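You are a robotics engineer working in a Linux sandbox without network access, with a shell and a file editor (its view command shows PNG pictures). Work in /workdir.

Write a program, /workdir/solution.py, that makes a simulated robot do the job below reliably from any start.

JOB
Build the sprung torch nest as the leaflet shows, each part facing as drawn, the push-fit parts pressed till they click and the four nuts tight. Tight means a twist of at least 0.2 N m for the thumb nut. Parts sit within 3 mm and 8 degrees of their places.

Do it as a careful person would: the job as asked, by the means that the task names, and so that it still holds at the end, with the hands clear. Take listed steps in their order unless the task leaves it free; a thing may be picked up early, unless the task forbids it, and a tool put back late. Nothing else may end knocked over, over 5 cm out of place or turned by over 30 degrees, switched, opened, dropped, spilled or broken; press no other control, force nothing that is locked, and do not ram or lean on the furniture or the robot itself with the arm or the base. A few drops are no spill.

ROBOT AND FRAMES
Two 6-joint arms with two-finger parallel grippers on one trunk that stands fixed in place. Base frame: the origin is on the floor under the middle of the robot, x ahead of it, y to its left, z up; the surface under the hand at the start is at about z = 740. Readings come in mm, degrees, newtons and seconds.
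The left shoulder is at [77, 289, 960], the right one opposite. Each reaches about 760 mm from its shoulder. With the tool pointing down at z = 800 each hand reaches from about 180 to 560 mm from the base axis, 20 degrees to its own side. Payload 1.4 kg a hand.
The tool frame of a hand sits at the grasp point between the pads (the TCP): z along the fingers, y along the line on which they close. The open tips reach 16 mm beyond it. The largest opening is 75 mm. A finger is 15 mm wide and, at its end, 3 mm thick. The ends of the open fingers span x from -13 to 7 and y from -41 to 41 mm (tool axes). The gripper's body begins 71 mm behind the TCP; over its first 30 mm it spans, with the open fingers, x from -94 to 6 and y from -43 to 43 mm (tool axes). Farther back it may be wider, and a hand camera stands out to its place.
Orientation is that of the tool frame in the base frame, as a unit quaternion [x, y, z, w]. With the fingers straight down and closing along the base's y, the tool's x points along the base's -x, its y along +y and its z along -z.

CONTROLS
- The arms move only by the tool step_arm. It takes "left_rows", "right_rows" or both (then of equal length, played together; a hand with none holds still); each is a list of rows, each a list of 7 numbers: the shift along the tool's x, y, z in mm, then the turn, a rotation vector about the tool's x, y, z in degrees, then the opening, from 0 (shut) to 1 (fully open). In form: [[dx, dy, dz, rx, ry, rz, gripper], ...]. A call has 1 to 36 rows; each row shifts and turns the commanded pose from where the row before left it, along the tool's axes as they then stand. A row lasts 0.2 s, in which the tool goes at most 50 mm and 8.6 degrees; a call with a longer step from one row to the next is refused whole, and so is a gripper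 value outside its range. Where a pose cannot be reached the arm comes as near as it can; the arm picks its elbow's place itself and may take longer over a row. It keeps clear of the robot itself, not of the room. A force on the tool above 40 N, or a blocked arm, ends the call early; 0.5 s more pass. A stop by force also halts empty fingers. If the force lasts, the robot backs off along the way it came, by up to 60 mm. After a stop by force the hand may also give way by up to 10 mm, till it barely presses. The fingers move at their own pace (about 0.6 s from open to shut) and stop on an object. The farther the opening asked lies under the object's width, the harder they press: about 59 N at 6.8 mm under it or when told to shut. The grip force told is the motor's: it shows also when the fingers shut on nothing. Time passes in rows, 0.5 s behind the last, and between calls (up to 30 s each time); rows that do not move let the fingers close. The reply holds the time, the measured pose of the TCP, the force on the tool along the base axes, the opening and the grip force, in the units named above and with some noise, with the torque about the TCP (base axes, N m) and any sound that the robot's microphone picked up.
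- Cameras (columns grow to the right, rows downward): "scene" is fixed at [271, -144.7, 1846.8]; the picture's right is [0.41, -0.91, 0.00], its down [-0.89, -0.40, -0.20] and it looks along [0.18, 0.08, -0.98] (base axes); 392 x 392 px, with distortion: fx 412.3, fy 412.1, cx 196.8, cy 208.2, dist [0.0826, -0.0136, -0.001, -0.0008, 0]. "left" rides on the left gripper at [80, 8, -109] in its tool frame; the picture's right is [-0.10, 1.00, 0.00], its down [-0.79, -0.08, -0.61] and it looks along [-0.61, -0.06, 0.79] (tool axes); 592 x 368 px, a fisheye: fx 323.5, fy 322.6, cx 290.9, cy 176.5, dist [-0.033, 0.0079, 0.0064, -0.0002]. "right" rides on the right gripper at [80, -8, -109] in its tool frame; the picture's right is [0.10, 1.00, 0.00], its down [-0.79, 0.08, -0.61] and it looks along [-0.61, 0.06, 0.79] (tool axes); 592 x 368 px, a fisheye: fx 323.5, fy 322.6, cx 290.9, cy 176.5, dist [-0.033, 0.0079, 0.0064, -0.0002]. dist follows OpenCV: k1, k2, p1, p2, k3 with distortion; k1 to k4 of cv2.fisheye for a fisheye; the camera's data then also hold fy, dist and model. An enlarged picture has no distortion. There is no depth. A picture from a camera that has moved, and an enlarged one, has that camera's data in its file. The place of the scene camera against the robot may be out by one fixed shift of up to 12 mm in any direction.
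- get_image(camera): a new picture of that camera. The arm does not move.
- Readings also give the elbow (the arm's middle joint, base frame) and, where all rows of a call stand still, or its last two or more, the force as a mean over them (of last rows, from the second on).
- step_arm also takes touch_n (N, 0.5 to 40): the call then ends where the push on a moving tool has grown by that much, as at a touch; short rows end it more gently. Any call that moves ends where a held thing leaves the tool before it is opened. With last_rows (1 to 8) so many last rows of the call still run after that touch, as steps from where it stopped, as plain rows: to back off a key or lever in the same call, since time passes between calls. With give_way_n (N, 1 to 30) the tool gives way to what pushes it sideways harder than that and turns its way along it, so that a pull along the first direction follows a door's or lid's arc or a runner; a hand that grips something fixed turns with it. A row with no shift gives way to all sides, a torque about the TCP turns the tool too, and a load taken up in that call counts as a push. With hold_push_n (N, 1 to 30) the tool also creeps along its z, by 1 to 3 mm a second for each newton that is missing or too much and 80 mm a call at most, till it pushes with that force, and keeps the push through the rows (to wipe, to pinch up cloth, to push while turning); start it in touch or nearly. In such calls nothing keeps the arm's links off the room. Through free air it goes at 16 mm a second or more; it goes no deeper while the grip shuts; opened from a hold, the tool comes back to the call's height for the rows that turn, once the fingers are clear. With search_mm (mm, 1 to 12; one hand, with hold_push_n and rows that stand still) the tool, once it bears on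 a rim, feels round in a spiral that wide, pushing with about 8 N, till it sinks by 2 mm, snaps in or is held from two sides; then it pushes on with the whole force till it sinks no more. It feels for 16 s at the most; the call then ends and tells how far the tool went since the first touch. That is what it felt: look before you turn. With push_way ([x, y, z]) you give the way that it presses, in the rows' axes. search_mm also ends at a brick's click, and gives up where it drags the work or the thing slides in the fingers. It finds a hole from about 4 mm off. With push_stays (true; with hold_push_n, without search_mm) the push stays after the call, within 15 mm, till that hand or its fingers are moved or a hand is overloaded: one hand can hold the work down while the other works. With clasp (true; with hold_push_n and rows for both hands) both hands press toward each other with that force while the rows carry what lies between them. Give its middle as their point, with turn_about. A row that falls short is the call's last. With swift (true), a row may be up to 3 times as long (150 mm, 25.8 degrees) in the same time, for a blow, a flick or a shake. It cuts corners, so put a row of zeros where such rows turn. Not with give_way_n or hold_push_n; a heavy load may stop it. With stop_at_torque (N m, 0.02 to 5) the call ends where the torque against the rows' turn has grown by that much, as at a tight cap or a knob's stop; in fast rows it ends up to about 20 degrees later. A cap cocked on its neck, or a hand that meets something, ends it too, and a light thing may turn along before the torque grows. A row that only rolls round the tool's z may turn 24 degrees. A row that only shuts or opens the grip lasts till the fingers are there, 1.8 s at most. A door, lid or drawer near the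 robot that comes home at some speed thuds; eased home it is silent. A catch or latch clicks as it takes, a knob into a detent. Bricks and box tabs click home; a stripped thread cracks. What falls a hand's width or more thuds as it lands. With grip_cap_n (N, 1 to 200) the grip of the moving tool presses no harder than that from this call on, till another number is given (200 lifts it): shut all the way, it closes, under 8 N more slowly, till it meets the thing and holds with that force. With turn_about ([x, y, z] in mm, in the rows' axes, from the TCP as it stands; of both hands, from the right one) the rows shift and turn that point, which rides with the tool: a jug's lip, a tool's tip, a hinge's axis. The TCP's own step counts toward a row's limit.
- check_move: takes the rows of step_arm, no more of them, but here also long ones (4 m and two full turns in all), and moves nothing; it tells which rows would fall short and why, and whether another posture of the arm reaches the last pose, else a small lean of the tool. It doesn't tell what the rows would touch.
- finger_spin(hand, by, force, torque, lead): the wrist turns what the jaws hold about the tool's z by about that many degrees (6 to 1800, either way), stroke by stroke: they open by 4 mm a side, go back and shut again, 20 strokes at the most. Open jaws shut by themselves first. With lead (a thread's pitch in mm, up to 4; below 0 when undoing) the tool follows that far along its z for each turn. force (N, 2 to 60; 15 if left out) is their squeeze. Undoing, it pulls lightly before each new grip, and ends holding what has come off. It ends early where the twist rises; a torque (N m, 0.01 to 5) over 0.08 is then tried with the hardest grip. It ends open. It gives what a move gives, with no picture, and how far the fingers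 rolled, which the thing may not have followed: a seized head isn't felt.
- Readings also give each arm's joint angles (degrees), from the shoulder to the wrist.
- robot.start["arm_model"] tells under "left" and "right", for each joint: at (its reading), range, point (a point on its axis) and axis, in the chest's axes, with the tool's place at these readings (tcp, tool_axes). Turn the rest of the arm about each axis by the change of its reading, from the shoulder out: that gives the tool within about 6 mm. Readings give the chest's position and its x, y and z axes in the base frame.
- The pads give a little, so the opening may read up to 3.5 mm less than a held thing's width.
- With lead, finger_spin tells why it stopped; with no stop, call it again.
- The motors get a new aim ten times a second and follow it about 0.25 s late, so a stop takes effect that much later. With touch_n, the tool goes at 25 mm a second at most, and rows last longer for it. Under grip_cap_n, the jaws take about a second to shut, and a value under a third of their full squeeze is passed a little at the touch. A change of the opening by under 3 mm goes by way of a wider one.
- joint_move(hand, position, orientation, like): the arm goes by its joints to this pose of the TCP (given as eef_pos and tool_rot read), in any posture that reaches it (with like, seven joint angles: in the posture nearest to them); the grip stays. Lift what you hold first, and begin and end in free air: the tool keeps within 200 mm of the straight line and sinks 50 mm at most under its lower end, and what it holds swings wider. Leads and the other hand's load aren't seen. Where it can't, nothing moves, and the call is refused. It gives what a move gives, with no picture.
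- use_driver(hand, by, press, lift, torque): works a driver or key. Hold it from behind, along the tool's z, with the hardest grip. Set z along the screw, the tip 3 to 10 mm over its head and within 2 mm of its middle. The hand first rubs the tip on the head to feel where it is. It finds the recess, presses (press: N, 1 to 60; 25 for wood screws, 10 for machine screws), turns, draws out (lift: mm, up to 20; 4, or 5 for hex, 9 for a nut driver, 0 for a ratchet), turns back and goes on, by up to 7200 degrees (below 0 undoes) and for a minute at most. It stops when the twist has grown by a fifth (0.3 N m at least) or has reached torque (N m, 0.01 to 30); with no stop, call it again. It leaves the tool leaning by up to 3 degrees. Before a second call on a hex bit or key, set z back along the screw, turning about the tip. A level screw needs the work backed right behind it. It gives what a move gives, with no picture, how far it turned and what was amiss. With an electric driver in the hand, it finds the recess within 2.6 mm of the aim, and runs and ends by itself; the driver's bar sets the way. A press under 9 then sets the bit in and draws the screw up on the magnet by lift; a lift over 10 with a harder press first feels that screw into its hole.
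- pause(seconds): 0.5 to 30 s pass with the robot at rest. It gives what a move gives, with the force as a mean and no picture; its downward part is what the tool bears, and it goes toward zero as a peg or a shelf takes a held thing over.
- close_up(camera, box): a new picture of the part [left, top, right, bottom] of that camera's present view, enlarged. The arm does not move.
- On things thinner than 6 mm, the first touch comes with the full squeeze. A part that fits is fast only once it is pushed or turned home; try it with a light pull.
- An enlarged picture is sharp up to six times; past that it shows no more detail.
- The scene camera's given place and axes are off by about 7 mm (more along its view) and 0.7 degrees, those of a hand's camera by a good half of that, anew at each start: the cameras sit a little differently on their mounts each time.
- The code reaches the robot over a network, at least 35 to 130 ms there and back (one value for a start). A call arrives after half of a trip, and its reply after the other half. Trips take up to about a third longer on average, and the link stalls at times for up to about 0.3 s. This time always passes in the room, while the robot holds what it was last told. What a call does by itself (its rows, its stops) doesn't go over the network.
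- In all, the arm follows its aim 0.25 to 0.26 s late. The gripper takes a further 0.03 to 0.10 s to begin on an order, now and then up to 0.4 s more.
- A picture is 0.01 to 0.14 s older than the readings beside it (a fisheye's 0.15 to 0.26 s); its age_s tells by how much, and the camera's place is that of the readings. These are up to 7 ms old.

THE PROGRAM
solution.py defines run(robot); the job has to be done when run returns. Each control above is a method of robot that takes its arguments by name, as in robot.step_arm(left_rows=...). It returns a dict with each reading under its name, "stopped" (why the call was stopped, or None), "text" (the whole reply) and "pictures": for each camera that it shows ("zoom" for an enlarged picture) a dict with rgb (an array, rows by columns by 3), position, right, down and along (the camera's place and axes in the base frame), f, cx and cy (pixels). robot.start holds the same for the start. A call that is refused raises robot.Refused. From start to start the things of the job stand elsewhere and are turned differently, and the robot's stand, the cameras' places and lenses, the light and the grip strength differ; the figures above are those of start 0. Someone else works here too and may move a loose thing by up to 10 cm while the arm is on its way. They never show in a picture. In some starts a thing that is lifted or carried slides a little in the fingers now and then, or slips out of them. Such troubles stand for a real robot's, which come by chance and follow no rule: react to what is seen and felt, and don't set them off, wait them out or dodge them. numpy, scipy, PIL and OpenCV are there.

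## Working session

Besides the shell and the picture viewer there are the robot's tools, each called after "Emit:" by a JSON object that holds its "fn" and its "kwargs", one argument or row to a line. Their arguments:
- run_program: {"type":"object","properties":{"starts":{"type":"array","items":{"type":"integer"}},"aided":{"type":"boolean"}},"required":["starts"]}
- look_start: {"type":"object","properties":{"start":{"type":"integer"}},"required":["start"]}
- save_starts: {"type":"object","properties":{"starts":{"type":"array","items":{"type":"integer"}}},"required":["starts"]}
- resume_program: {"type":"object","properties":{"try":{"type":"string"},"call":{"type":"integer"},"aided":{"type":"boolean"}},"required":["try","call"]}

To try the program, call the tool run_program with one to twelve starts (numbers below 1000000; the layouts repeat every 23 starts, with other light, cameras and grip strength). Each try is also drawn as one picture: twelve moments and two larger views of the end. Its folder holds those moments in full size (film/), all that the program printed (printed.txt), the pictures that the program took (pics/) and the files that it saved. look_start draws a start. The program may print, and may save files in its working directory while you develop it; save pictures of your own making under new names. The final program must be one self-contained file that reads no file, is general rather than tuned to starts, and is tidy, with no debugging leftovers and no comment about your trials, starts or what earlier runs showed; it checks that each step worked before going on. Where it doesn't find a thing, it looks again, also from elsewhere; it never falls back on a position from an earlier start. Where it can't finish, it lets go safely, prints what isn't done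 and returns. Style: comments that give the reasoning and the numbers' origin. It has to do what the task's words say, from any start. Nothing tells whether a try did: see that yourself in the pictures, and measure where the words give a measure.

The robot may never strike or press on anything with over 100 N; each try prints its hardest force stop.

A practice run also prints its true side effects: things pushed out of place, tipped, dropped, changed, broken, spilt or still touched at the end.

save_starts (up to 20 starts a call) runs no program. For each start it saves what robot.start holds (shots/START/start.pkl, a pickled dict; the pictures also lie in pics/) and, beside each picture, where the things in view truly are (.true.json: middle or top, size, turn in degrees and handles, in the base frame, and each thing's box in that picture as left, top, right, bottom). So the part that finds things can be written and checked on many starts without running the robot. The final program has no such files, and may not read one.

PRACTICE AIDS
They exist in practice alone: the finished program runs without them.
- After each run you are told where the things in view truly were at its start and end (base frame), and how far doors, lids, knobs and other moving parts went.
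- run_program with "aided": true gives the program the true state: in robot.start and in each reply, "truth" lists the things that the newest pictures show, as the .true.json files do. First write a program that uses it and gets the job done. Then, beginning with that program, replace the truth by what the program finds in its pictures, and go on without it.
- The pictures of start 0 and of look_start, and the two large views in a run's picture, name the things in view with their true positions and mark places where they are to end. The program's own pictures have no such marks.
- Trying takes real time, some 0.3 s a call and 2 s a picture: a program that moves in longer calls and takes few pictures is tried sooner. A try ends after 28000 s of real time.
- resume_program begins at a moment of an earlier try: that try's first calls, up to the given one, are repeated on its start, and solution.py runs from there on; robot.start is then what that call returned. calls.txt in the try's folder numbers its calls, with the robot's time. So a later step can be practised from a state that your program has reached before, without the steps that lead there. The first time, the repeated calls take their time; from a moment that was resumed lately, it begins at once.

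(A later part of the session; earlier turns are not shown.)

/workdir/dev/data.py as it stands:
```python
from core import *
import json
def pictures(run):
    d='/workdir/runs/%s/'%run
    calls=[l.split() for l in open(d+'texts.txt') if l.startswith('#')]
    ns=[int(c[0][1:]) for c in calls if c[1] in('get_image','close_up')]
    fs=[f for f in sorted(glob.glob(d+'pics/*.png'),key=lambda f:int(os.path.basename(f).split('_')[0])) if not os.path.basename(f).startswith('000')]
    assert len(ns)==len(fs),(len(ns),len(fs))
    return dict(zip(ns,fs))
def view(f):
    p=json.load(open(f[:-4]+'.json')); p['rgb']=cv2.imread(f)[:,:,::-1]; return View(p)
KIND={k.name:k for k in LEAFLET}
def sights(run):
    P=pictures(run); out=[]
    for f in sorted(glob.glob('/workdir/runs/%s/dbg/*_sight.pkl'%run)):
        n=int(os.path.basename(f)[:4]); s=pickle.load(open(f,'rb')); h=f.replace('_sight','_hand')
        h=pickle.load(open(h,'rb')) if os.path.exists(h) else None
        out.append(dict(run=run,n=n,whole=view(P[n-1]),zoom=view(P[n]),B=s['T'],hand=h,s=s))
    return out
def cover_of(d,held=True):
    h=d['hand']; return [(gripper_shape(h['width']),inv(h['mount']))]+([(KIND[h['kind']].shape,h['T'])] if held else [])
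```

```bash
cd /workdir; cat src/80_work.py src/90_run.py
```

```text
# ---------------------------------------------------------------- picking and fitting

class Fitting:
    """Brings the part in the hand onto its seat. The fits have about half a millimetre of play, less than
    any one move of these arms is good for, so the hand looks, feels for the mouth and looks again."""

    def __init__(self, job, leg):
        self.job, self.arm, self.end, self.kind = job, leg.arm, leg.end, job.held.kind

    def tool_at(self, height):
        return self.job.belief.base() @ shifted(self.end, UP * height) @ inv(self.job.grip)

    def point(self):
        return (self.arm.tool() @ self.job.grip)[:3, 3]

    def offset(self):
        return inv(self.end) @ inv(self.job.belief.base()) @ self.arm.tool() @ self.job.grip

    def miss(self):
        """How far the part is aside from the mouth, clear above it, and askew."""
        off = self.offset()
        return norm(off[:2, 3]), off[2, 3] - self.kind.depth, math.degrees(norm(unturn(off)))

    def look(self, touching=True):
        job, depth = self.job, self.kind.depth
        _, job.grip = job.eyes.sight(self.arm, apply(self.end, [(0, 0, depth), (0, 0, max(0, depth - 20))]), job.held, job.grip, touching)
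        log('  seen', mmdeg(self.offset()), 'clear', round(self.miss()[1], 1), ['snap'] * self.arm.clicked)  #D
        return self.miss()

    def rests(self, clear):
        """The part lies on the mouth, which tells its distance from the camera better than its size does."""
        arm, job = self.arm, self.job
        ray = unit(self.point() - arm.camera()[:3, 3])
        step = (np.clip(clear, -1.0, 0.0) - clear) * ray[2] / (ray[2] ** 2 + 0.1)
        job.grip = inv(arm.tool()) @ shifted(arm.tool() @ job.grip, step * ray)
        log('  rests', round(step, 1))  #D

    def enter(self):
        arm, depth = self.arm, self.kind.depth
        self.job.go(arm, self.tool_at(depth + 10 + self.kind.height / 8))      # a tall part can slide far in the fingers
        arm.clicked, last, pecks = False, "hover", 0
        for _ in range(18):
            aside, clear, askew = self.look(last != "hover")
            if last != "hover" and (arm.clicked or aside < min(6, depth / 2) and clear < -min(5.5, 0.7 * depth)):
                return
            if last == "peck" and (aside < 1.2 and clear < 2 or aside < 4 and clear < -1.2):    # caught in the chamfer, perhaps
                log('  harder')  #D
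                arm.follow(arm.line(shifted(arm.tool(), -UP * min(7, depth + clear)), 1.5), force=-7 * UP)
                last = "push"
                continue
            if last != "hover" and aside < 8 and -2 < clear < 7 and self.kind is not PLATE:
                self.rests(clear)
                aside, clear, askew = self.miss()
            if aside > 7 or askew > 2.2 or not -3 < clear < 16:
                if clear < 4:
                    arm.glide(arm.line(shifted(arm.tool(), UP * (7 - clear)), 3))
                arm.glide(arm.line(self.tool_at(depth + 8), 2))
                last = "hover"
            else:
                log('  peck')  #D
                arm.peck(self.point(), (self.tool_at(depth) @ self.job.grip)[:3, 3], (3, 2, 4)[pecks % 3], 4)
                last, pecks = "peck", pecks + 1
        raise Trouble(f"the {self.kind.name} does not go on")

    def lower(self):
        arm = self.arm
        if not arm.clicked:
            arm.follow(arm.line(self.tool_at(-1), 4 if self.kind.depth > 20 else 2), force=-3 * UP)
            log('  down', mmdeg(self.offset()), arm.reply[arm.side + '_wrist_force'], ['snap'] * arm.clicked)  #D

    def lower_plate(self):
        """The bushes' chamfers take up only 1.5 mm, so the holes are centred on the posts before the plate rests."""
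        arm, corners = self.arm, np.c_[POSTS, np.zeros(4)]
        arm.glide(arm.line(self.tool_at(8), 3))
        for _ in range(5):
            self.look()
            worst = np.linalg.norm((apply(self.offset(), corners) - corners)[:, :2], axis=1).max()
            log('  worst %.1f' % worst)  #D
            if worst < 1.1:
                break
            arm.trim(self.tool_at(7), self.point())
        down = np.linalg.solve(arm.rates(self.point())[:, arm.FINE], -UP)
        arm.creep(np.outer(np.linspace(0, self.offset()[2, 3] + 2, 12), down), np.r_[np.zeros(8), np.linspace(0, arm.weight, 4)])

    def press(self, forces):
        arm = self.arm
        for force in forces:
            with suppress(Stopped):     # the jolt as a part goes home can trip the force limit
                if arm.clicked or not arm.press(self.point(), force):
                    return
            log('  pressed', force, mmdeg(self.offset()), arm.reply[arm.side + '_wrist_force'], ['snap'] * arm.clicked)  #D

    def wriggle(self):
        """Pressed alone, a bush locks on the rim of a hole that is off centre. Turned to and fro, it pushes the plate into line."""
        arm = self.arm
        for force in (7, 10, 13):
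            if self.offset()[2, 3] < 2.5:
                return
            arm.ease()
            P, T = pose(self.point()), arm.tool()
            swings = [shifted(P @ pose(yaw=7 * math.sin(k * math.pi / 4)) @ inv(P) @ T, -UP * k / 6) for k in range(1, 25)]
            with suppress(Stopped):     # the jolt as it slides home
                arm.press(self.point(), force)
                arm.follow(Links.confine(arm.joints(np.array(swings))), force=-force * UP)
            arm.ease()
            arm.follow([arm.q] * 3, force=-3 * UP)
            log('  wriggled', force, mmdeg(self.offset()), arm.reply[arm.side + '_wrist_force'])  #D

    def click(self):
        """Presses till the part clicks. If it doesn't, the fingertips may bear on the socket, so they take hold higher."""
        arm, job = self.arm, self.job
        for again in range(3):
            if again:
                log('  regrip')  #D
                arm.ease()
                part = arm.tool() @ job.grip
                arm.set_opening(arm.width + 1.5 + 2 * Bench.PLAY_RELEASE)
                arm.glide(arm.line(shifted(arm.tool(), UP * 3), 1))
                arm.set_opening(0)
                job.grip = inv(arm.tool()) @ part
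            self.press((7, 11, 15, 19, 23))
            if arm.clicked:
                return


class Job:
    # The nut's twist as read in N m. The joints' friction shows as up to 0.23 of it, so 0.5 leaves more than the 0.2 asked.
    # A weak grip slips before that, but not below FIRM.
    TIGHT, FIRM = 0.5, 0.38

    def __init__(self, robot):
        self.robot, self.belief = robot, Belief()
        self.arms = [Arm(robot, side, self.belief) for side in ("left", "right")]
        self.bench = Bench(self.arms, self.belief)
        self.eyes = Eyes(robot, self.arms, self.bench, self.go)
        self.busy = self.arms[0]            # the arm that moved last
        self.held = self.grip = None        # the thing in that hand, and its pose in the tool's frame
        self.last_seen = None               # the place of a part that has gone missing
        self.heading_for = None             # the goal of the last long move

    def go(self, arm, goal, opening=None):
        """Takes one hand to goal over the things on the bench, once the other is out of the way."""
        for other in self.arms:
            if other is not arm and norm(other.tool()[:3, 3] - parking(other.side)[:3, 3]) > 40:
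                self.busy = other
                other.glide(self.bench.route(other, parking(other.side), other.width)[0])
        self.busy, self.heading_for = arm, goal
        path, wait = self.bench.route(arm, goal, arm.width if opening is None else opening, self.held, self.grip)
        arm.glide(path, opening, wait)

    def missing(self, thing):
        """Strikes a part off the list, so that it is looked for anew."""
        self.bench.things.remove(thing)
        self.last_seen = self.bench.where(thing)[:3, 3] * [1, 1, 0] + TABLE * UP
        return Missing(f"the {thing.kind.name} is not where it should be")

    def approach(self, thing, seat):
        """Looks at a thing from above the grasp that the plan gives, till plan and picture agree."""
        kind, bench, arm = thing.kind, self.bench, None
        if (kind is TUBE or not thing.looked_at and bench.hardship(thing) > 10) and not self.eyes.inspect(thing):
            raise self.missing(thing)
        for _ in range(5):
            leg = bench.plan(thing, seat, arm)
            arm, before, known, effort = leg.arm, thing.T, thing.looked_at, bench.effort(leg, thing)
            log('leg', kind.name, arm.side, 'last' if leg.last else leg.end[:2, 3], describe(arm, thing.T @ leg.grasp), describe(arm, (self.belief.base() if leg.last else np.eye(4)) @ leg.end @ leg.grasp))  #D
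            hover = leg.above(thing, bench.HOVER + (0 if known else 8), 8)
            if arm.miss(hover) > 16:
                self.go(arm, hover, min(arm.FULL, leg.opening + 14))
            # From so near, the tube may have only white walls behind it; it has just been measured anyway.
            if not self.eyes.locate(arm, thing) and kind is not TUBE:
                raise self.missing(thing)
            moved = inv(before) @ thing.T
            if norm(moved[:3, 3]) < 10 and abs(yaw_of(moved)) < 15 and (known or not kind.faced) and bench.effort(leg, thing) <= effort + 2:
                return leg
        raise Trouble(f"the pictures do not agree on where the {kind.name} is")

    def close_in(self, thing, leg):
        """Brings the open fingers round a part and looks whether they are right. Tips that bite only
        a part's upper edge squeeze it out like a pip. Low ones at worst meet the socket, so they do at a pinch."""
        arm, (below, above) = leg.arm, leg.leeway
        arm.glide(arm.line(leg.above(thing, 12, 7), 8), leg.opening)
        arm.glide(arm.line(leg.above(thing, 0, 0), 3))
        for trims in range(7):
            arm.rest()
            grip = self.eyes.in_hand(arm, thing, inv(arm.tool()) @ thing.T)
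            if grip is not None:
                thing.T = pose((arm.tool() @ grip)[:3, 3], thing.T[:3, :3])
            elif thing.kind is not TUBE:
                raise self.missing(thing)
            goal, pinch = leg.above(thing, 0, 0), apply(arm.tool(), PINCH)
            aside, ahead, high = np.array([goal[:3, 1], np.cross(goal[:3, 1], UP), UP]) @ (pinch - apply(goal, PINCH))
            log('  at grasp', mmdeg(inv(goal) @ arm.tool()), np.array([aside, ahead, high]))  #D
            if abs(aside) < 3 and -2.2 < ahead < 4 and high < above and (high > -below or trims > 4):
                return
            arm.trim(shifted(goal, UP * np.clip(above - 2.5, -0.3 * below, 0)), pinch)
        raise Trouble(f"the fingers do not come to the {thing.kind.name}")

    def pick(self, thing, leg):
        arm, kind = leg.arm, thing.kind
        self.close_in(thing, leg)
        if kind is PLATE:               # its socket's wall is only 6 mm high, so the tips go right down beside it
            arm.follow(arm.line(leg.above(thing, -3, 0), 1), force=-2 * UP)
        # Lengthwise, a pad may pass the sensor's connector and meet its case.
        arm.grasp(kind.name, leg.width, 40.6 if kind is SENSOR and leg.width > 40 else leg.width)
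        self.held, self.grip = thing, inv(arm.tool()) @ thing.T @ pose(yaw=leg.skew)
        self.grip[1, 3] = inv(leg.grasp)[1, 3] * (arm.width > leg.width - 5)        # the pads have centred it
        if kind is PLATE:
            arm.weight, arm.burden = PLATE_WEIGHT, self.grip[:3, 3]
            arm.ease()

    def release(self, T, fitted=False):
        arm, thing, self.held = self.busy, self.held, None
        thing.fitted, thing.T, arm.weight = fitted, T, 0.0
        arm.ease()
        arm.set_opening(arm.FULL if thing.kind is TUBE else arm.width + 1.5 + 2 * self.bench.PLAY_RELEASE)

    def put_down(self, end):
        arm, thing = self.busy, self.held
        self.go(arm, shifted(end @ inv(self.grip), UP * 14))
        grip = self.eyes.in_hand(arm, thing, self.grip)
        self.grip = self.grip if grip is None else grip
        arm.follow(arm.line(shifted(end @ inv(self.grip), -UP * 4), 3), force=-(3 + arm.weight) * UP)
        T = arm.tool() @ self.grip
        log('  put down', mmdeg(inv(end) @ T))  #D
        self.release(pose((*T[:2, 3], TABLE), yaw=yaw_of(T)))

    def fit(self, leg, seat):
        arm, thing, kind, fitting = leg.arm, self.held, self.held.kind, Fitting(self, leg)
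        fitting.enter()
        if kind is PLATE:
            fitting.lower_plate()
        else:
            fitting.lower()
        if kind.clicks:
            fitting.click()
        elif kind is BUSH:
            fitting.wriggle()
            fitting.press((7, 12))
        log('  SEATED', kind.name, mmdeg(fitting.offset()), ['snap'] * arm.clicked)  #D
        self.release(seat.copy(), fitted=True)
        arm.glide(arm.line(shifted(arm.tool(), UP * 14), 7), arm.opening + 8 * (kind is not PLATE))
        thing.clicked = arm.clicked
        if kind is not NUT:
            self.check(thing, arm)

    def behold(self, thing, arm=None):
        """How far a fitted part is from its place, as this hand sees it from where it is, or else as seen from above."""
        off = self.eyes.examine(arm, thing) if arm else None
        for arm, T in self.bench.viewpoints(self.bench.where(thing)[:3, 3])[:3] if off is None else []:
            self.go(arm, T, arm.FULL)
            if (off := self.eyes.examine(arm, thing)) is not None:
                break
        if off is None:
            raise self.missing(thing)
        return off

    def check(self, thing, arm=None):
        """Makes sure that a part which has been let go is home. If not, it counts as loose again."""
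        kind = thing.kind
        if not thing.clicked:
            off = self.behold(thing, arm)
            # A push fit that looks home without a click is taken out and pressed in once more.
            if off[2, 3] > 3 or kind.clicks and not thing.retaken:
                thing.T, thing.fitted, thing.retaken = self.bench.where(thing) @ pose(off[:3, 3]), False, True
                raise Trouble(f"the {kind.name} stands {off[2, 3]:.1f} mm above its seat" + kind.clicks * " and has not clicked")
        if kind is TUBE:                # its boss doesn't set its facing, as the sockets do for the boxes
            seen = Thing(kind, self.bench.where(thing))
            turned = yaw_of(inv(self.belief.base()) @ seen.T) if self.eyes.inspect(seen) else 0
            log('  turned', turned)  #D
            if abs(turned) > 6:
                thing.T, thing.fitted, thing.looked_at = seen.T, False, True
                raise Trouble(f"the tube's slot is {turned:.0f} degrees off the front")
        self.bench.settle(thing)

    def screw(self, nut):
        """Runs a nut down and tightens it. Few posts are in reach of an upright hand, so the wrist's own
        spin won't do: the leaning hand swings round the post instead."""
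        arm, tilt, headings = self.bench.plan_strokes(nut)
        opening, span, firm = NUT.widths[0] + 2 * self.bench.PLAY_TURN, headings[0] - headings[-1], 0

        def tools():
            return np.array([self.bench.where(nut) @ grasp(3.5, h, tilt) for h in headings])

        def twist():
            lever = (arm.tool() - self.bench.where(nut))[:3, 3] / 1000
            return arm.reply[arm.side + "_moment"][2] + np.cross(lever, arm.reply[arm.side + "_wrist_force"])[2]

        def measure():
            off = self.eyes.examine(arm, nut)
            if off is not None:                 # a picture errs by up to 1.7 mm, so the count of turns keeps a say
                nut.T[2, 3] += 0.6 * off[2, 3]

        log('strokes', arm.side, tilt, headings[0], headings[-1])  #D
        self.go(arm, shifted(tools()[0], UP * 16), opening)
        for stroke in range(int(4500 / span)):          # six turns bring it down
            if stroke % 4 == 0:
                measure()
                arm.glide(arm.line(tools()[0], 3))
            for _ in range(3):
                if arm.miss(tools()[0]) > 5:
                    log('  trim', mmdeg(inv(tools()[0]) @ arm.tool()))  #D
                    arm.trim(tools()[0], apply(arm.tool(), PINCH))
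            try:
                arm.grasp(NUT.name, NUT.widths[0])
            except Missing as missed:
                arm.set_opening(opening)
                self.behold(nut, arm)
                raise Trouble(missed) from None
            # Within a turn of the bush, the twist is read every 15 degrees.
            path, most, near = arm.joints(tools()), 0.0, nut.T[2, 3] < NUT_HOME + 1.5
            for part in np.array_split(path[1:], len(path) // 2 if near else 1):
                arm.follow(part, force=-2 * UP)
                most = max(most, twist())
                log('  twist %.2f' % twist(), stroke, round(nut.T[2, 3], 1), arm.width, arm.reply[arm.side + '_wrist_force'], arm.reply[arm.side + '_moment'])  #D
                if most > self.TIGHT:
                    break
            arm.ease()
            arm.set_opening(opening)
            nut.T[2, 3] = max(NUT_HOME, nut.T[2, 3] - PITCH * span / 360)
            firm = firm + 1 if most > self.FIRM else 0
            if most > self.TIGHT or firm == 3:
                break
            back = arm.joints(tools())[-2::-1]          # slowed at its end, or the arm overshoots
            arm.glide(np.vstack([back[:-1], back[-1] + np.outer([0.45, 0.12, 0], back[-2] - back[-1])]))
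        else:
            raise Trouble("the thumb nut does not come tight")
        arm.glide(arm.line(shifted(arm.tool(), UP * 16), 8))
        measure()
        if nut.T[2, 3] > NUT_HOME + 1.8:
            raise Trouble("the thumb nut is stiff before it meets its bush")
        nut.T[2, 3] = NUT_HOME
        self.bench.settle(nut)

    def carry(self, thing, seat):
        leg = self.approach(thing, seat)
        self.pick(thing, leg)
        if leg.last:
            self.fit(leg, seat)
        else:
            thing.staged += seat is not None
            self.put_down(leg.end)

    def done(self, kind, seat):
        thing = self.bench.seated(kind, seat)
        return thing is not None and thing.home

    def install(self, kind, seat):
        """Fits one part, in as many carries as it takes. After any trouble it is taken anew."""
        troubles, self.bench.shunned = 0, []
        for _ in range(20):
            try:
                if thing := self.bench.seated(kind, seat):
                    (self.screw if kind is NUT else self.check)(thing)
                elif mover := self.bench.in_the_way():
                    self.carry(mover, None)
                else:
                    self.carry(self.bench.easiest(kind, seat), seat)
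            except Trouble as trouble:
                print(f"Trouble with the {kind.name}: {trouble}")
                if STATE.get('strict'): raise  #D
                troubles += 1
                if not self.slipped():
                    self.bench.shunned.append((self.busy, self.heading_for))
                self.recover(search=isinstance(trouble, Missing))
            if self.done(kind, seat):
                return
            if troubles == 7:
                break
        raise Trouble(f"many tries did not fit the {kind.name}")

    def slipped(self):
        return self.held is not None and self.busy.width < 0.6 * np.nanmin(self.held.kind.widths)

    def clear_hand(self):
        """Empties the busy hand without dropping anything, and lifts it. True if it had lost its part."""
        arm, thing = self.busy, self.held
        arm.ease()
        lost = self.slipped()
        if lost:
            thing.T = arm.tool() @ self.grip
            self.missing(thing)
            self.held, arm.weight = None, 0.0
        elif thing:
            self.put_down(self.bench.refuge(arm, thing, self.grip))
        elif arm.opening == 0:
            arm.set_opening(arm.width + 1.5 + 2 * self.bench.PLAY_RELEASE)
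        self.go(arm, parking(arm.side))
        return lost

    def recover(self, search):
        for _ in range(3):
            try:
                if self.clear_hand() or search:
                    search = True
                    self.eyes.survey_again(self.last_seen)
                    self.last_seen = None
                return
            except Trouble as trouble:
                print(f"Trouble while clearing up: {trouble}")

    def left_to_do(self):
        return [kind.name for kind in LEAFLET for seat in kind.seats if not self.done(kind, seat)]
# ---------------------------------------------------------------- the job

def run(robot):
    job = Job(robot)
    try:
        job.eyes.survey()
        for kind in LEAFLET:
            for seat in kind.seats:
                job.install(kind, seat)
    except (Trouble, robot.Refused) as trouble:
        print(f"Cannot go on: {trouble}")
    job.recover(search=False)
    left = job.left_to_do()
    print("Not done: " + ", ".join(left) if left else "The nest is built.")
```

```bash
cd /workdir; cat dev/harness.py dev/core.py dev/full.py dev/dry.py dev/ed.py; ls dev
```

```text
from core import *
import core,time,io,traceback
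class Spy:
    def __init__(s,robot,n=0): s.r=robot; s.start=robot.start; s.n=n; s.last=robot.start; s.f=open('texts.txt','w',buffering=1)
    def __getattr__(s,k):
        def call(**a):
            s.n+=1; r=getattr(s.r,k)(**a); s.last=r; core.STATE['t']=r.get('time',core.STATE['t']); core.STATE['n']=s.n
            s.f.write('#%d %s %s\n%s\n'%(s.n,k,{x:(len(v) if x.endswith('rows') else v) for x,v in a.items()},r['text'])); return r
        return call
GLOB={id(k):('k',i) for i,k in enumerate(LEAFLET)}; GLOB.update({id(k.shape):('s',i) for i,k in enumerate(LEAFLET)}); GLOB[id(BASE)]=('b',0)
def save(job,name):
    class P(pickle.Pickler):
        def persistent_id(s,o): return ('r',0) if isinstance(o,Spy) else GLOB.get(id(o))
    with open('ck_%04d_%s.pkl'%(job.robot.n,name.replace(' ','_')),'wb') as f: P(f).dump(job)
def load(path,robot):
    class U(pickle.Unpickler):
        def persistent_load(s,p): return robot if p[0]=='r' else BASE if p[0]=='b' else LEAFLET[p[1]] if p[0]=='k' else LEAFLET[p[1]].shape
    job=U(open(path,'rb')).load(); job.bench.__dict__.setdefault('shunned',[]); job.__dict__.setdefault('heading_for',None); return job
def begin(robot,resume=None):
    sys.stdout=open('out.txt','w',buffering=1); core.STATE['show']=True
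    if resume:
        f=glob.glob('/workdir/runs/%s/ck_%04d_*.pkl'%resume)[0]; job=load(f,Spy(robot,resume[1])); fresh=Job.__new__(Job)
        b=job.bench; job.__dict__.setdefault('last_seen',None)
        if 'members' not in b.__dict__:
            b.nest,b.members=BASE,[]
            for t in b.things: t.home=t.clicked=False; t.lead=0; t.staged=0
            for t in b.things:
                if t.fitted and (t.kind is not NUT or t.tight):
                    if t.kind is NUT: t.T[2,3]=NUT_HOME
                    b.settle(t)
        return job
    return Job(Spy(robot))
def todo(job):
    for kind in LEAFLET:
        for seat in kind.seats:
            t=job.bench.seated(kind,seat)
            if t is None or not t.home: yield kind,seat
def truth(job,*names):
    r=job.robot.get_image(camera='scene')
    return [(t['name'],t['centre'],t['yaw'],t.get('tilt')) for t in r.get('truth',[]) if any(n in t['name'] for n in names)]
import glob,os,pickle,sys
_d=os.path.dirname(os.path.abspath(__file__))
for _f in sorted(glob.glob(_d+'/../src/*.py')):
    exec(compile(open(_f).read(),_f,'exec'))
from mont import mont
np.set_printoptions(precision=2,suppress=True,linewidth=170)
def draw(view,items,scale=1,crop=None,flip=True):
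    im=np.clip(view.rgb[:,:,::-1],0,255).astype(np.uint8).copy()
    if scale!=1: im=cv2.resize(im,None,fx=scale,fy=scale,interpolation=cv2.INTER_CUBIC)
    for it in items:
        sh,T=it[:2]; cover=it[2] if len(it)>2 else ()
        _,u,n,_,_=view.trace(sh,T,cover,300)
        for x,y in np.round((u+.5)*scale-.5).astype(int): im[y,x]=(255,0,255)
    return im[::-1,::-1].copy() if flip else im
import time as _time
STATE=dict(t=0,n=0,k=0,show=False,t0=_time.time())
def log(*a): print('[%d %.0fs r%.0f c%.0f]'%(STATE['n'],STATE['t'],_time.time()-STATE['t0'],_time.process_time()),*a)
def mmdeg(T): x=six(T); return np.r_[x[:3],np.degrees(x[3:])].round(1)
def describe(arm,T):
    z=T[:3,2]; y=T[:3,1]; h=math.degrees(math.atan2(-y[0],y[1])); t=math.degrees(math.atan2(z[0]*math.cos(math.radians(h))+z[1]*math.sin(math.radians(h)),-z[2]))
    return '(%.0f,%.0f) h%.0f t%.0f q%s'%(T[0,3],T[1,3],h,t,np.degrees(arm.joints(T[None])[0]).round().astype(int))
def show(name,view,items,data=None):
    if not STATE['show']: return
    os.makedirs('dbg',exist_ok=True); base='dbg/%04d_%s'%(STATE['n'],name)
    cv2.imwrite(base+'.jpg',draw(view,items),[1,85])
    if data is not None: pickle.dump(data,open(base+'.pkl','wb'))
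def spy(job,tw):
    if not STATE.get('spy') or tw<0.14: return ''
    r=job.robot.get_image(camera='scene'); 
    return [(t['centre'],t['yaw']) for t in r.get('truth',[]) if 'nut' in t['name'] and t['centre'][2]>790 or 'base' in t['name']]
import sys; sys.path.insert(0,'/workdir/dev')
from harness import *
def run(robot):
    job=begin(robot); kind=SWITCH
    try:
        job.eyes.survey(); save(job,'survey')
        for kind,seat in todo(job):
            if os.path.exists('/workdir/abort'): break
            job.install(kind,seat); save(job,kind.name)
    except Trouble: traceback.print_exc(file=sys.stdout)
    except Exception:
        traceback.print_exc(file=sys.stdout)
        if kind in (SWITCH,BUFFER): open('/workdir/abort','w')
    try: job.recover(False)
    except Exception: traceback.print_exc(file=sys.stdout)
    log('END',job.left_to_do())
from early import *
import core
def dry(job,say=print):
    b=job.bench; n=0
    def carry(th,seat):
        th.looked_at=True; t0=time.time(); leg=b.plan(th,seat)
        end=(b.belief.base() if leg.last else np.eye(4))@leg.end
        if not leg.last: say('   ',th.kind.name,'BY' if seat is None else '',leg.arm.side,'skew',leg.skew,describe(leg.arm,th.T@leg.grasp).split(' q')[0],'->',describe(leg.arm,end@leg.grasp).split(' q')[0],'%.1fs'%(time.time()-t0))
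        if leg.last: th.T,th.fitted=seat.copy(),True; b.settle(th)
        else: th.T=leg.end
    for _ in range(6):
        th=b.in_the_way()
        if th is None: break
        carry(th,None); n+=1
    for kind in LEAFLET:
        for seat in kind.seats:
            for _ in range(4):
                if b.seated(kind,seat) or not b.loose(kind): break
                th=b.easiest(kind,seat)
                carry(th,seat); n+=1
            if kind is NUT and b.seated(kind,seat): b.plan_strokes(b.seated(kind,seat))
    return n
if __name__=='__main__':
  for run in RUNS[int(sys.argv[1])::2]:
    job=surveyed(run); print('==',run,job.belief.base()[:2,3]); t0=time.time()
    try: print('carries',dry(job),'%.0fs'%(time.time()-t0))
    except Trouble as e: print('FAIL',e)
def sub(f,a,b,n=1):
    f='/workdir/src/'+f if '/' not in f else f
    s=open(f).read(); assert s.count(a)>=1,(f,a); open(f,'w').write(s.replace(a,b) if n==0 else s.replace(a,b,n))
def between(f,a,b,new):
    f='/workdir/src/'+f if '/' not in f else f
    s=open(f).read(); i=s.index(a); j=s.index(b,i) if b else len(s); open(f,'w').write(s[:i]+new+s[j:])
__pycache__
bel1.pkl
bels.pkl
build.py
cal1.pkl
cal1.py
cal2.pkl
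cal2.py
cal3.py
cal4.py
core.py
data.py
defl.py
dim1.py
dim2.py
dim3.py
dim4.py
dim5.py
dim6.py
dims.py
dry.py
e.py
e1.py
e2.py
e44.py
early.py
early2.py
early3.py
early4.py
early5.py
ed.py
elb.py
fing.py
fitnut.py
fitpl.py
fitpl2.py
full.py
harness.py
j1.py
j2.py
jq.py
lg.py
lg.sh
lib0.py
mem.py
mont.py
nb.py
nb2.py
neg.py
pl.py
plot.py
s1.py
s2.py
s3.py
s4.py
s5.py
sc.py
see1.py
see2.py
see3.py
see4.py
see5.py
stub1.py
stub6.py
surv.py
sw.pkl
swing.py
t1.py
t10.py
t11.py
t12.py
t13.py
t14.py
t15.py
t16.py
t17.py
t18.py
t19.py
t2.py
t20.py
t21.py
t22.py
t23.py
t24.py
t25.py
t3.py
t4.py
t5.py
t6.py
t7.py
t8.py
t9.py
tr1.py
trunk.py
trunk2.py
trunk3.py
trunk4.py
tx.py
undef.py
why.py
```

```bash
cd /workdir; cat dev/surv.py; ls runs/044_start21 | head -40; sed -n 1,40p runs/044_start21/out.txt | cut -c1-260
```

```text
from data import *
from harness import load
import re,core
def replies(run):
    out={}
    for blk in open('/workdir/runs/%s/texts.txt'%run).read().split('\n#'):
        blk=blk.lstrip('#'); n=int(blk.split()[0]); d={}
        for l in blk.splitlines()[1:]:
            k,_,v=l.partition(': ')
            try: d[k]=json.loads(v)
            except Exception: pass
        out[n]=d
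    return out
def old(run,pat):
    job=load(sorted(glob.glob('/workdir/runs/%s/ck_%s*.pkl'%(run,pat)))[0],None); b=job.bench
    if 'members' not in b.__dict__:
        b.nest,b.members=BASE,[]
        for t in b.things: t.home=False; t.lead=0; t.staged=0
        for t in b.things:
            if t.fitted and (t.kind is not NUT or t.tight):
                if t.kind is NUT: t.T[2,3]=NUT_HOME
                b.settle(t)
    return job
def shots_of(run,job,lo,hi):
    P=pictures(run); R=replies(run); out=[]; last=None
    for n in sorted(R):
        if 'left_eef_pos' in R[n]: last=R[n]
        if lo<=n<=hi and n in P and 'zoom' not in P[n]:
            a=job.arms['right' in P[n]]; a.q=a.links.solve(a.read_pose(last)); a.width=last[a.side+'_gripper_width']
            p=json.load(open(P[n][:-4]+'.json')); p['rgb']=cv2.imread(P[n])[:,:,::-1]; out.append(Shot(a,p))
    return out
def truth(layout):
    out={}
    for c in('scene','left','right'):
        for t in json.load(open(f'/workdir/shots/{layout}/pics/000_{c}.true.json'))['things']: out[t['name'],tuple(t['centre'])]=t
    return list(out.values())
calls.txt
ck_0048_survey.pkl
dbg
film
film.png
out.txt
pics
printed.txt
solution.py
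texts.txt
[22 37s r65 c8] first fits [0.6169411482192081, 0.7714959457779604]
[22 37s r67 c9]   base left 0.6 49
[22 37s r69 c9]   base left 0.79 66
[22 37s r71 c9]   base left 0.76 112
[22 37s r72 c10]   base right 0.64 4
[22 37s r74 c10]   base right 0.68 4
[22 37s r74 c10] front [1.4, np.float32(2.3170407)]
[22 37s r98 c15] tube [(0.57, 0.75, array([ 444., -308.])), (0.44, 0.5, array([748., -40.])), (0.25, 0.49, array([ 640., -408.])), (0.3, 0.42, array([744.,  44.])), (0.27, 0.42, array([ 820., -396.])), (0.2, 0.4, array([ 228., -408.])), (0.26, 0.39, array([ 54
[22 37s r100 c15] ring [(0.85, 0.78, array([ 668., -240.]))]
[22 37s r101 c16] sensor [(0.5, 0.57, array([480., 112.]))]
[22 37s r102 c16] limit switch [(0.4, 0.37, array([520., 156.]))]
[22 37s r103 c16] stop buffer [(0.64, 0.54, array([328.,  72.])), (0.61, 0.45, array([356., 224.]))]
[22 37s r103 c16] red spring [(0.93, 0.63, array([472.,  32.])), (0.92, 0.56, array([372.,  88.]))]
[22 37s r104 c17] blue spring [(0.77, 0.41, array([428.,   8.])), (0.64, 0.37, array([492., 260.])), (0.47, 0.34, array([484., 412.])), (0.65, 0.26, array([512., 260.]))]
[22 37s r105 c17] thumb nut [(0.62, 0.53, array([ 628., -312.])), (0.64, 0.5, array([ 588., -236.])), (0.63, 0.46, array([ 368., -240.])), (0.59, 0.38, array([ 440., -208.])), (0.3, 0.24, array([456., 120.]))]
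[22 37s r109 c18] guide bush [(0.83, 0.67, array([ 464., -160.])), (0.76, 0.65, array([ 572., -324.])), (0.83, 0.58, array([ 548., -372.])), (0.7, 0.56, array([ 636., -392.])), (0.42, 0.42, array([ 740., -240.])), (0.38, 0.33, array([ 732., -120.])), (0.47, 0.
[22 37s r109 c18] stock [('plate', array([664.94, 199.81])), ('tube', array([ 444., -308.])), ('ring', array([ 668., -240.])), ('sensor', array([480., 112.])), ('limit switch', array([520., 156.])), ('stop buffer', array([328.,  72.])), ('stop buffer', array([
[48 97s r173 c21] blue spring [(0.87, 0.38, array([500., 256.])), (0.61, 0.37, array([496., 420.]))]
[48 97s r173 c21] stock [('plate', array([664.94, 199.81])), ('tube', array([ 444., -308.])), ('ring', array([ 668., -240.])), ('sensor', array([480., 112.])), ('limit switch', array([520., 156.])), ('stop buffer', array([328.,  72.])), ('stop buffer', array([
[48 97s r178 c26] leg limit switch left [450. -75.] (516,157) h-10 t25 q[-17  48  78  31  -1  -5] (447,-73) h-40 t25 q[-43  59  57  42   1  -2]
[51 112s r192 c27]   facing 0.87 0.65 0.22
[51 112s r192 c27] locate limit switch [0.55 0.87 0.18 0.28 0.38 0.18 0.32 0.25] [  9.54 -11.9   13.05] z 13.0 yaw 154 lean 1.8
Trouble with the limit switch: the limit switch is not where it should be
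[82 169s r258 c29] nest 0.74 [10.3  2.4 -0.2  0.3  2.6  0.2]
[82 169s r264 c34] tube [(0.61, 0.77, array([ 444., -308.])), (0.26, 0.54, array([ 636., -404.])), (0.33, 0.51, array([740.,  32.])), (0.49, 0.48, array([740., -44.])), (0.24, 0.42, array([ 220., -404.])), (0.25, 0.4, array([ 544., -380.])), (0.3, 0.39, array(
[82 169s r264 c34] ring [(0.85, 0.78, array([ 668., -240.]))]
[82 169s r264 c34] sensor [(0.58, 0.61, array([476., 112.]))]
[82 169s r265 c35] limit switch [(0.42, 0.25, array([524., 148.]))]
[82 169s r265 c35] stop buffer [(0.62, 0.52, array([356., 228.])), (0.72, 0.45, array([328.,  72.])), (0.86, 0.32, array([336.,  52.]))]
[82 169s r265 c35] red spring [(0.94, 0.67, array([472.,  36.])), (0.9, 0.47, array([372.,  96.])), (0.87, 0.41, array([384.,  68.]))]
[82 169s r265 c35] blue spring [(0.75, 0.41, array([428.,   8.])), (0.52, 0.36, array([496., 416.])), (0.75, 0.35, array([508., 256.]))]
[82 169s r266 c36] thumb nut [(0.65, 0.51, array([ 588., -232.])), (0.63, 0.5, array([ 628., -312.])), (0.64, 0.44, array([ 372., -244.])), (0.64, 0.39, array([ 444., -208.])), (0.3, 0.19, array([456., 112.]))]
[82 169s r267 c37] guide bush [(0.88, 0.67, array([ 468., -160.])), (0.73, 0.66, array([ 572., -324.])), (0.75, 0.62, array([ 552., -372.])), (0.75, 0.48, array([ 636., -392.])), (0.39, 0.43, array([ 752., -244.])), (0.48, 0.42, array([732.,  92.])), (0.47, 0.
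[82 169s r267 c37] stock [('plate', array([665.07, 198.64])), ('tube', array([ 444., -308.])), ('ring', array([ 668., -240.])), ('sensor', array([476., 112.])), ('limit switch', array([524., 148.])), ('stop buffer', array([328.,  72.])), ('stop buffer', array(
[82 169s r274 c42] leg limit switch right last (519,144) h40 t40 q[44 69 38 31  4  6] (608,-61) h28 t40 q[22 57 58 23 -2 -2]
[84 187s r289 c43]   facing 0.3 0.27 0.03
[84 187s r289 c43] locate limit switch [0.28 0.3  0.26 0.28 0.29 0.24 0.28 0.3 ] [-10.34  14.42   2.38] z 2.4 yaw -168 lean 0.9
Trouble with the limit switch: the limit switch is not where it should be
[115 248s r348 c45] nest 0.82 [-0.7 -4.5  0.1 -0.1  2.7 -0.2]
[115 248s r356 c51] tube [(0.71, 0.78, array([ 444., -308.])), (0.24, 0.53, array([ 636., -404.])), (0.34, 0.52, array([740.,  32.])), (0.51, 0.51, array([740., -40.])), (0.24, 0.41, array([ 224., -404.])), (0.45, 0.39, array([ 756., -236.])), (0.24, 0.38, arr
```

```bash
cd /workdir/dev; cat early.py data.py | head -70; for r in ../runs/04[24]_*; do echo $r $(grep -h -E "first fits|  base " $r/out.txt | sed -e 's/\[[0-9]* [0-9]*s r[0-9]* c[0-9]*\]//' -e 's/first fits//' -e 's/base //' -e 's/\(0\.[0-9][0-9]\)[0-9]*/\1/g' | tr '\n' ';'); done
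```

```text
from core import *
import time
from see1 import RUNS
class R:
    def __init__(s,d): s.start=d['start']
def surveyed(run):
    f=f'/workdir/runs/{run}/job.pkl'
    d=pickle.load(open(f'/workdir/runs/{run}/data.pkl','rb')); job=Job(R(d)); arms={a.side:a for a in job.arms}
    def tour(v):
        out=[]
        for h,q,w,p,_ in d['pics']: a=arms[h]; a.q=q; a.width=w; out.append(Shot(a,p))
        return out
    if os.path.exists(f):
        x,L=pickle.load(open(f,'rb')); job.belief.x[:]=x; job.bench.things[:]=[Thing(LEAFLET[i],T) for i,T in L]; job.bench.fence_in()
    else:
        job.eyes.tour=tour; job.eyes.survey(); pickle.dump((job.belief.x,[(LEAFLET.index(t.kind),t.T) for t in job.bench.things]),open(f,'wb'))
    return job
if __name__=='__main__':
  import core; core.log=lambda *a:None
  for run in RUNS:
    job=surveyed(run); b=job.bench; print('==',run,job.belief.base()[:2,3])
    def take(t): return b.options(t.kind,t.T,b.HOVER,True,b.PLAY_OPEN,t).min()
    first={t:take(t) for t in b.things}
    for kind in LEAFLET:
        for seat in kind.seats:
            if not b.loose(kind): continue
            th=min(b.loose(kind),key=take); c=take(th)
            if c>4 or first[th]>4: print('   ',kind.name,th.T[:2,3],apply(inv(job.belief.base()),th.T[:3,3])[:2],'first %.1f then %.1f'%(first[th],c))
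            th.fitted,th.T=True,seat
from core import *
import json
def pictures(run):
    d='/workdir/runs/%s/'%run
    calls=[l.split() for l in open(d+'texts.txt') if l.startswith('#')]
    ns=[int(c[0][1:]) for c in calls if c[1] in('get_image','close_up')]
    fs=[f for f in sorted(glob.glob(d+'pics/*.png'),key=lambda f:int(os.path.basename(f).split('_')[0])) if not os.path.basename(f).startswith('000')]
    assert len(ns)==len(fs),(len(ns),len(fs))
    return dict(zip(ns,fs))
def view(f):
    p=json.load(open(f[:-4]+'.json')); p['rgb']=cv2.imread(f)[:,:,::-1]; return View(p)
KIND={k.name:k for k in LEAFLET}
def sights(run):
    P=pictures(run); out=[]
    for f in sorted(glob.glob('/workdir/runs/%s/dbg/*_sight.pkl'%run)):
        n=int(os.path.basename(f)[:4]); s=pickle.load(open(f,'rb')); h=f.replace('_sight','_hand')
        h=pickle.load(open(h,'rb')) if os.path.exists(h) else None
        out.append(dict(run=run,n=n,whole=view(P[n-1]),zoom=view(P[n]),B=s['T'],hand=h,s=s))
    return out
def cover_of(d,held=True):
    h=d['hand']; return [(gripper_shape(h['width']),inv(h['mount']))]+([(KIND[h['kind']].shape,h['T'])] if held else [])
../runs/042_start46 [0.77, 0.75]; left 0.73 7; left 0.72 10; left 0.65 5; left 0.76 5; right 0.79 2; right 0.8 5;
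../runs/042_start47 [0.78, 0.78]; left 0.81 3; left 0.75 10; right 0.74 3; right 0.83 2;
../runs/042_start48 [0.82, 0.81]; left 0.77 5; left 0.76 2; right 0.77 4; right 0.78 3; right 0.72 5;
../runs/042_start49 [0.79, 0.80]; left 0.78 4; left 0.74 6; left 0.77 11; right 0.78 3; right 0.81 1; right 0.82 1;
../runs/042_start50 [0.82, 0.83]; left 0.74 2; left 0.76 4; left 0.8 2; right 0.83 1; right 0.79 3; right 0.85 1;
../runs/042_start51 [0.82, 0.82]; left 0.78 7; left 0.78 2; left 0.76 2; left 0.76 2; right 0.82 5; right 0.81 2; right 0.89 2;
../runs/042_start52 [0.83, 0.83]; left 0.78 4; left 0.74 3; left 0.72 3; right 0.8 2; right 0.83 3; right 0.81 1;
../runs/042_start53 [0.80, 0.83]; left 0.81 2; left 0.84 4; right 0.85 2; right 0.84 2; right 0.82 2;
../runs/042_start54 [0.74, 0.82]; left 0.76 2; left 0.68 4; left 0.66 6; left 0.66 2; right 0.81 3; right 0.84 1; right 0.87 3;
../runs/042_start55 [0.76, 0.82]; left 0.71 2; left 0.69 7; left 0.69 20; right 0.78 4; right 0.77 3;
../runs/042_start56 [0.78, 0.82]; left 0.73 7; left 0.72 5; left 0.71 5; left 0.76 2; right 0.8 5; right 0.77 4; right 0.88 1;
../runs/042_start57 [0.82, 0.77]; left 0.73 3; left 0.77 3; left 0.83 4; right 0.77 4; right 0.75 6; right 0.84 1;
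../runs/044_start12 [0.77, 0.84]; left 0.75 4; left 0.73 7; left 0.75 2; left 0.72 7; right 0.79 2; right 0.85 6;
../runs/044_start13 [0.78, 0.81]; left 0.82 5; left 0.78 3; left 0.77 5; left 0.76 8; right 0.78 2; right 0.74 3; right 0.84 2;
../runs/044_start14 [0.83, 0.82]; left 0.82 4; left 0.8 3; left 0.76 6; left 0.79 2; right 0.81 3; right 0.79 2;
../runs/044_start15 [0.77, 0.76]; left 0.77 3; left 0.72 4; left 0.72 3; right 0.79 3; right 0.82 5;
../runs/044_start16 [0.81, 0.83]; left 0.81 10; left 0.79 3; right 0.8 3; right 0.9 3;
../runs/044_start17 [0.80, 0.82]; left 0.75 5; left 0.76 3; right 0.82 6; right 0.75 2;
../runs/044_start18 [0.79, 0.37]; [0.79, 0.75]; left 0.77 4; right 0.76 1; right 0.83 6; right 0.79 5; right 0.8 4; right 0.76 2; right 0.84 5;
../runs/044_start19 [0.73, 0.81]; left 0.72 5; left 0.75 10; left 0.64 7; right 0.78 2; right 0.77 1; right 0.72 2;
../runs/044_start20 [0.78, 0.81]; left 0.74 7; left 0.72 4; left 0.69 5; right 0.77 3; right 0.86 4; right 0.79 3;
../runs/044_start21 [0.61, 0.77]; left 0.6 49; left 0.79 66; left 0.76 112; right 0.64 4; right 0.68 4;
../runs/044_start22 [0.75, 0.81]; left 0.7 7; left 0.71 3; left 0.71 2; right 0.81 5; right 0.78 3; right 0.85 1;
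```

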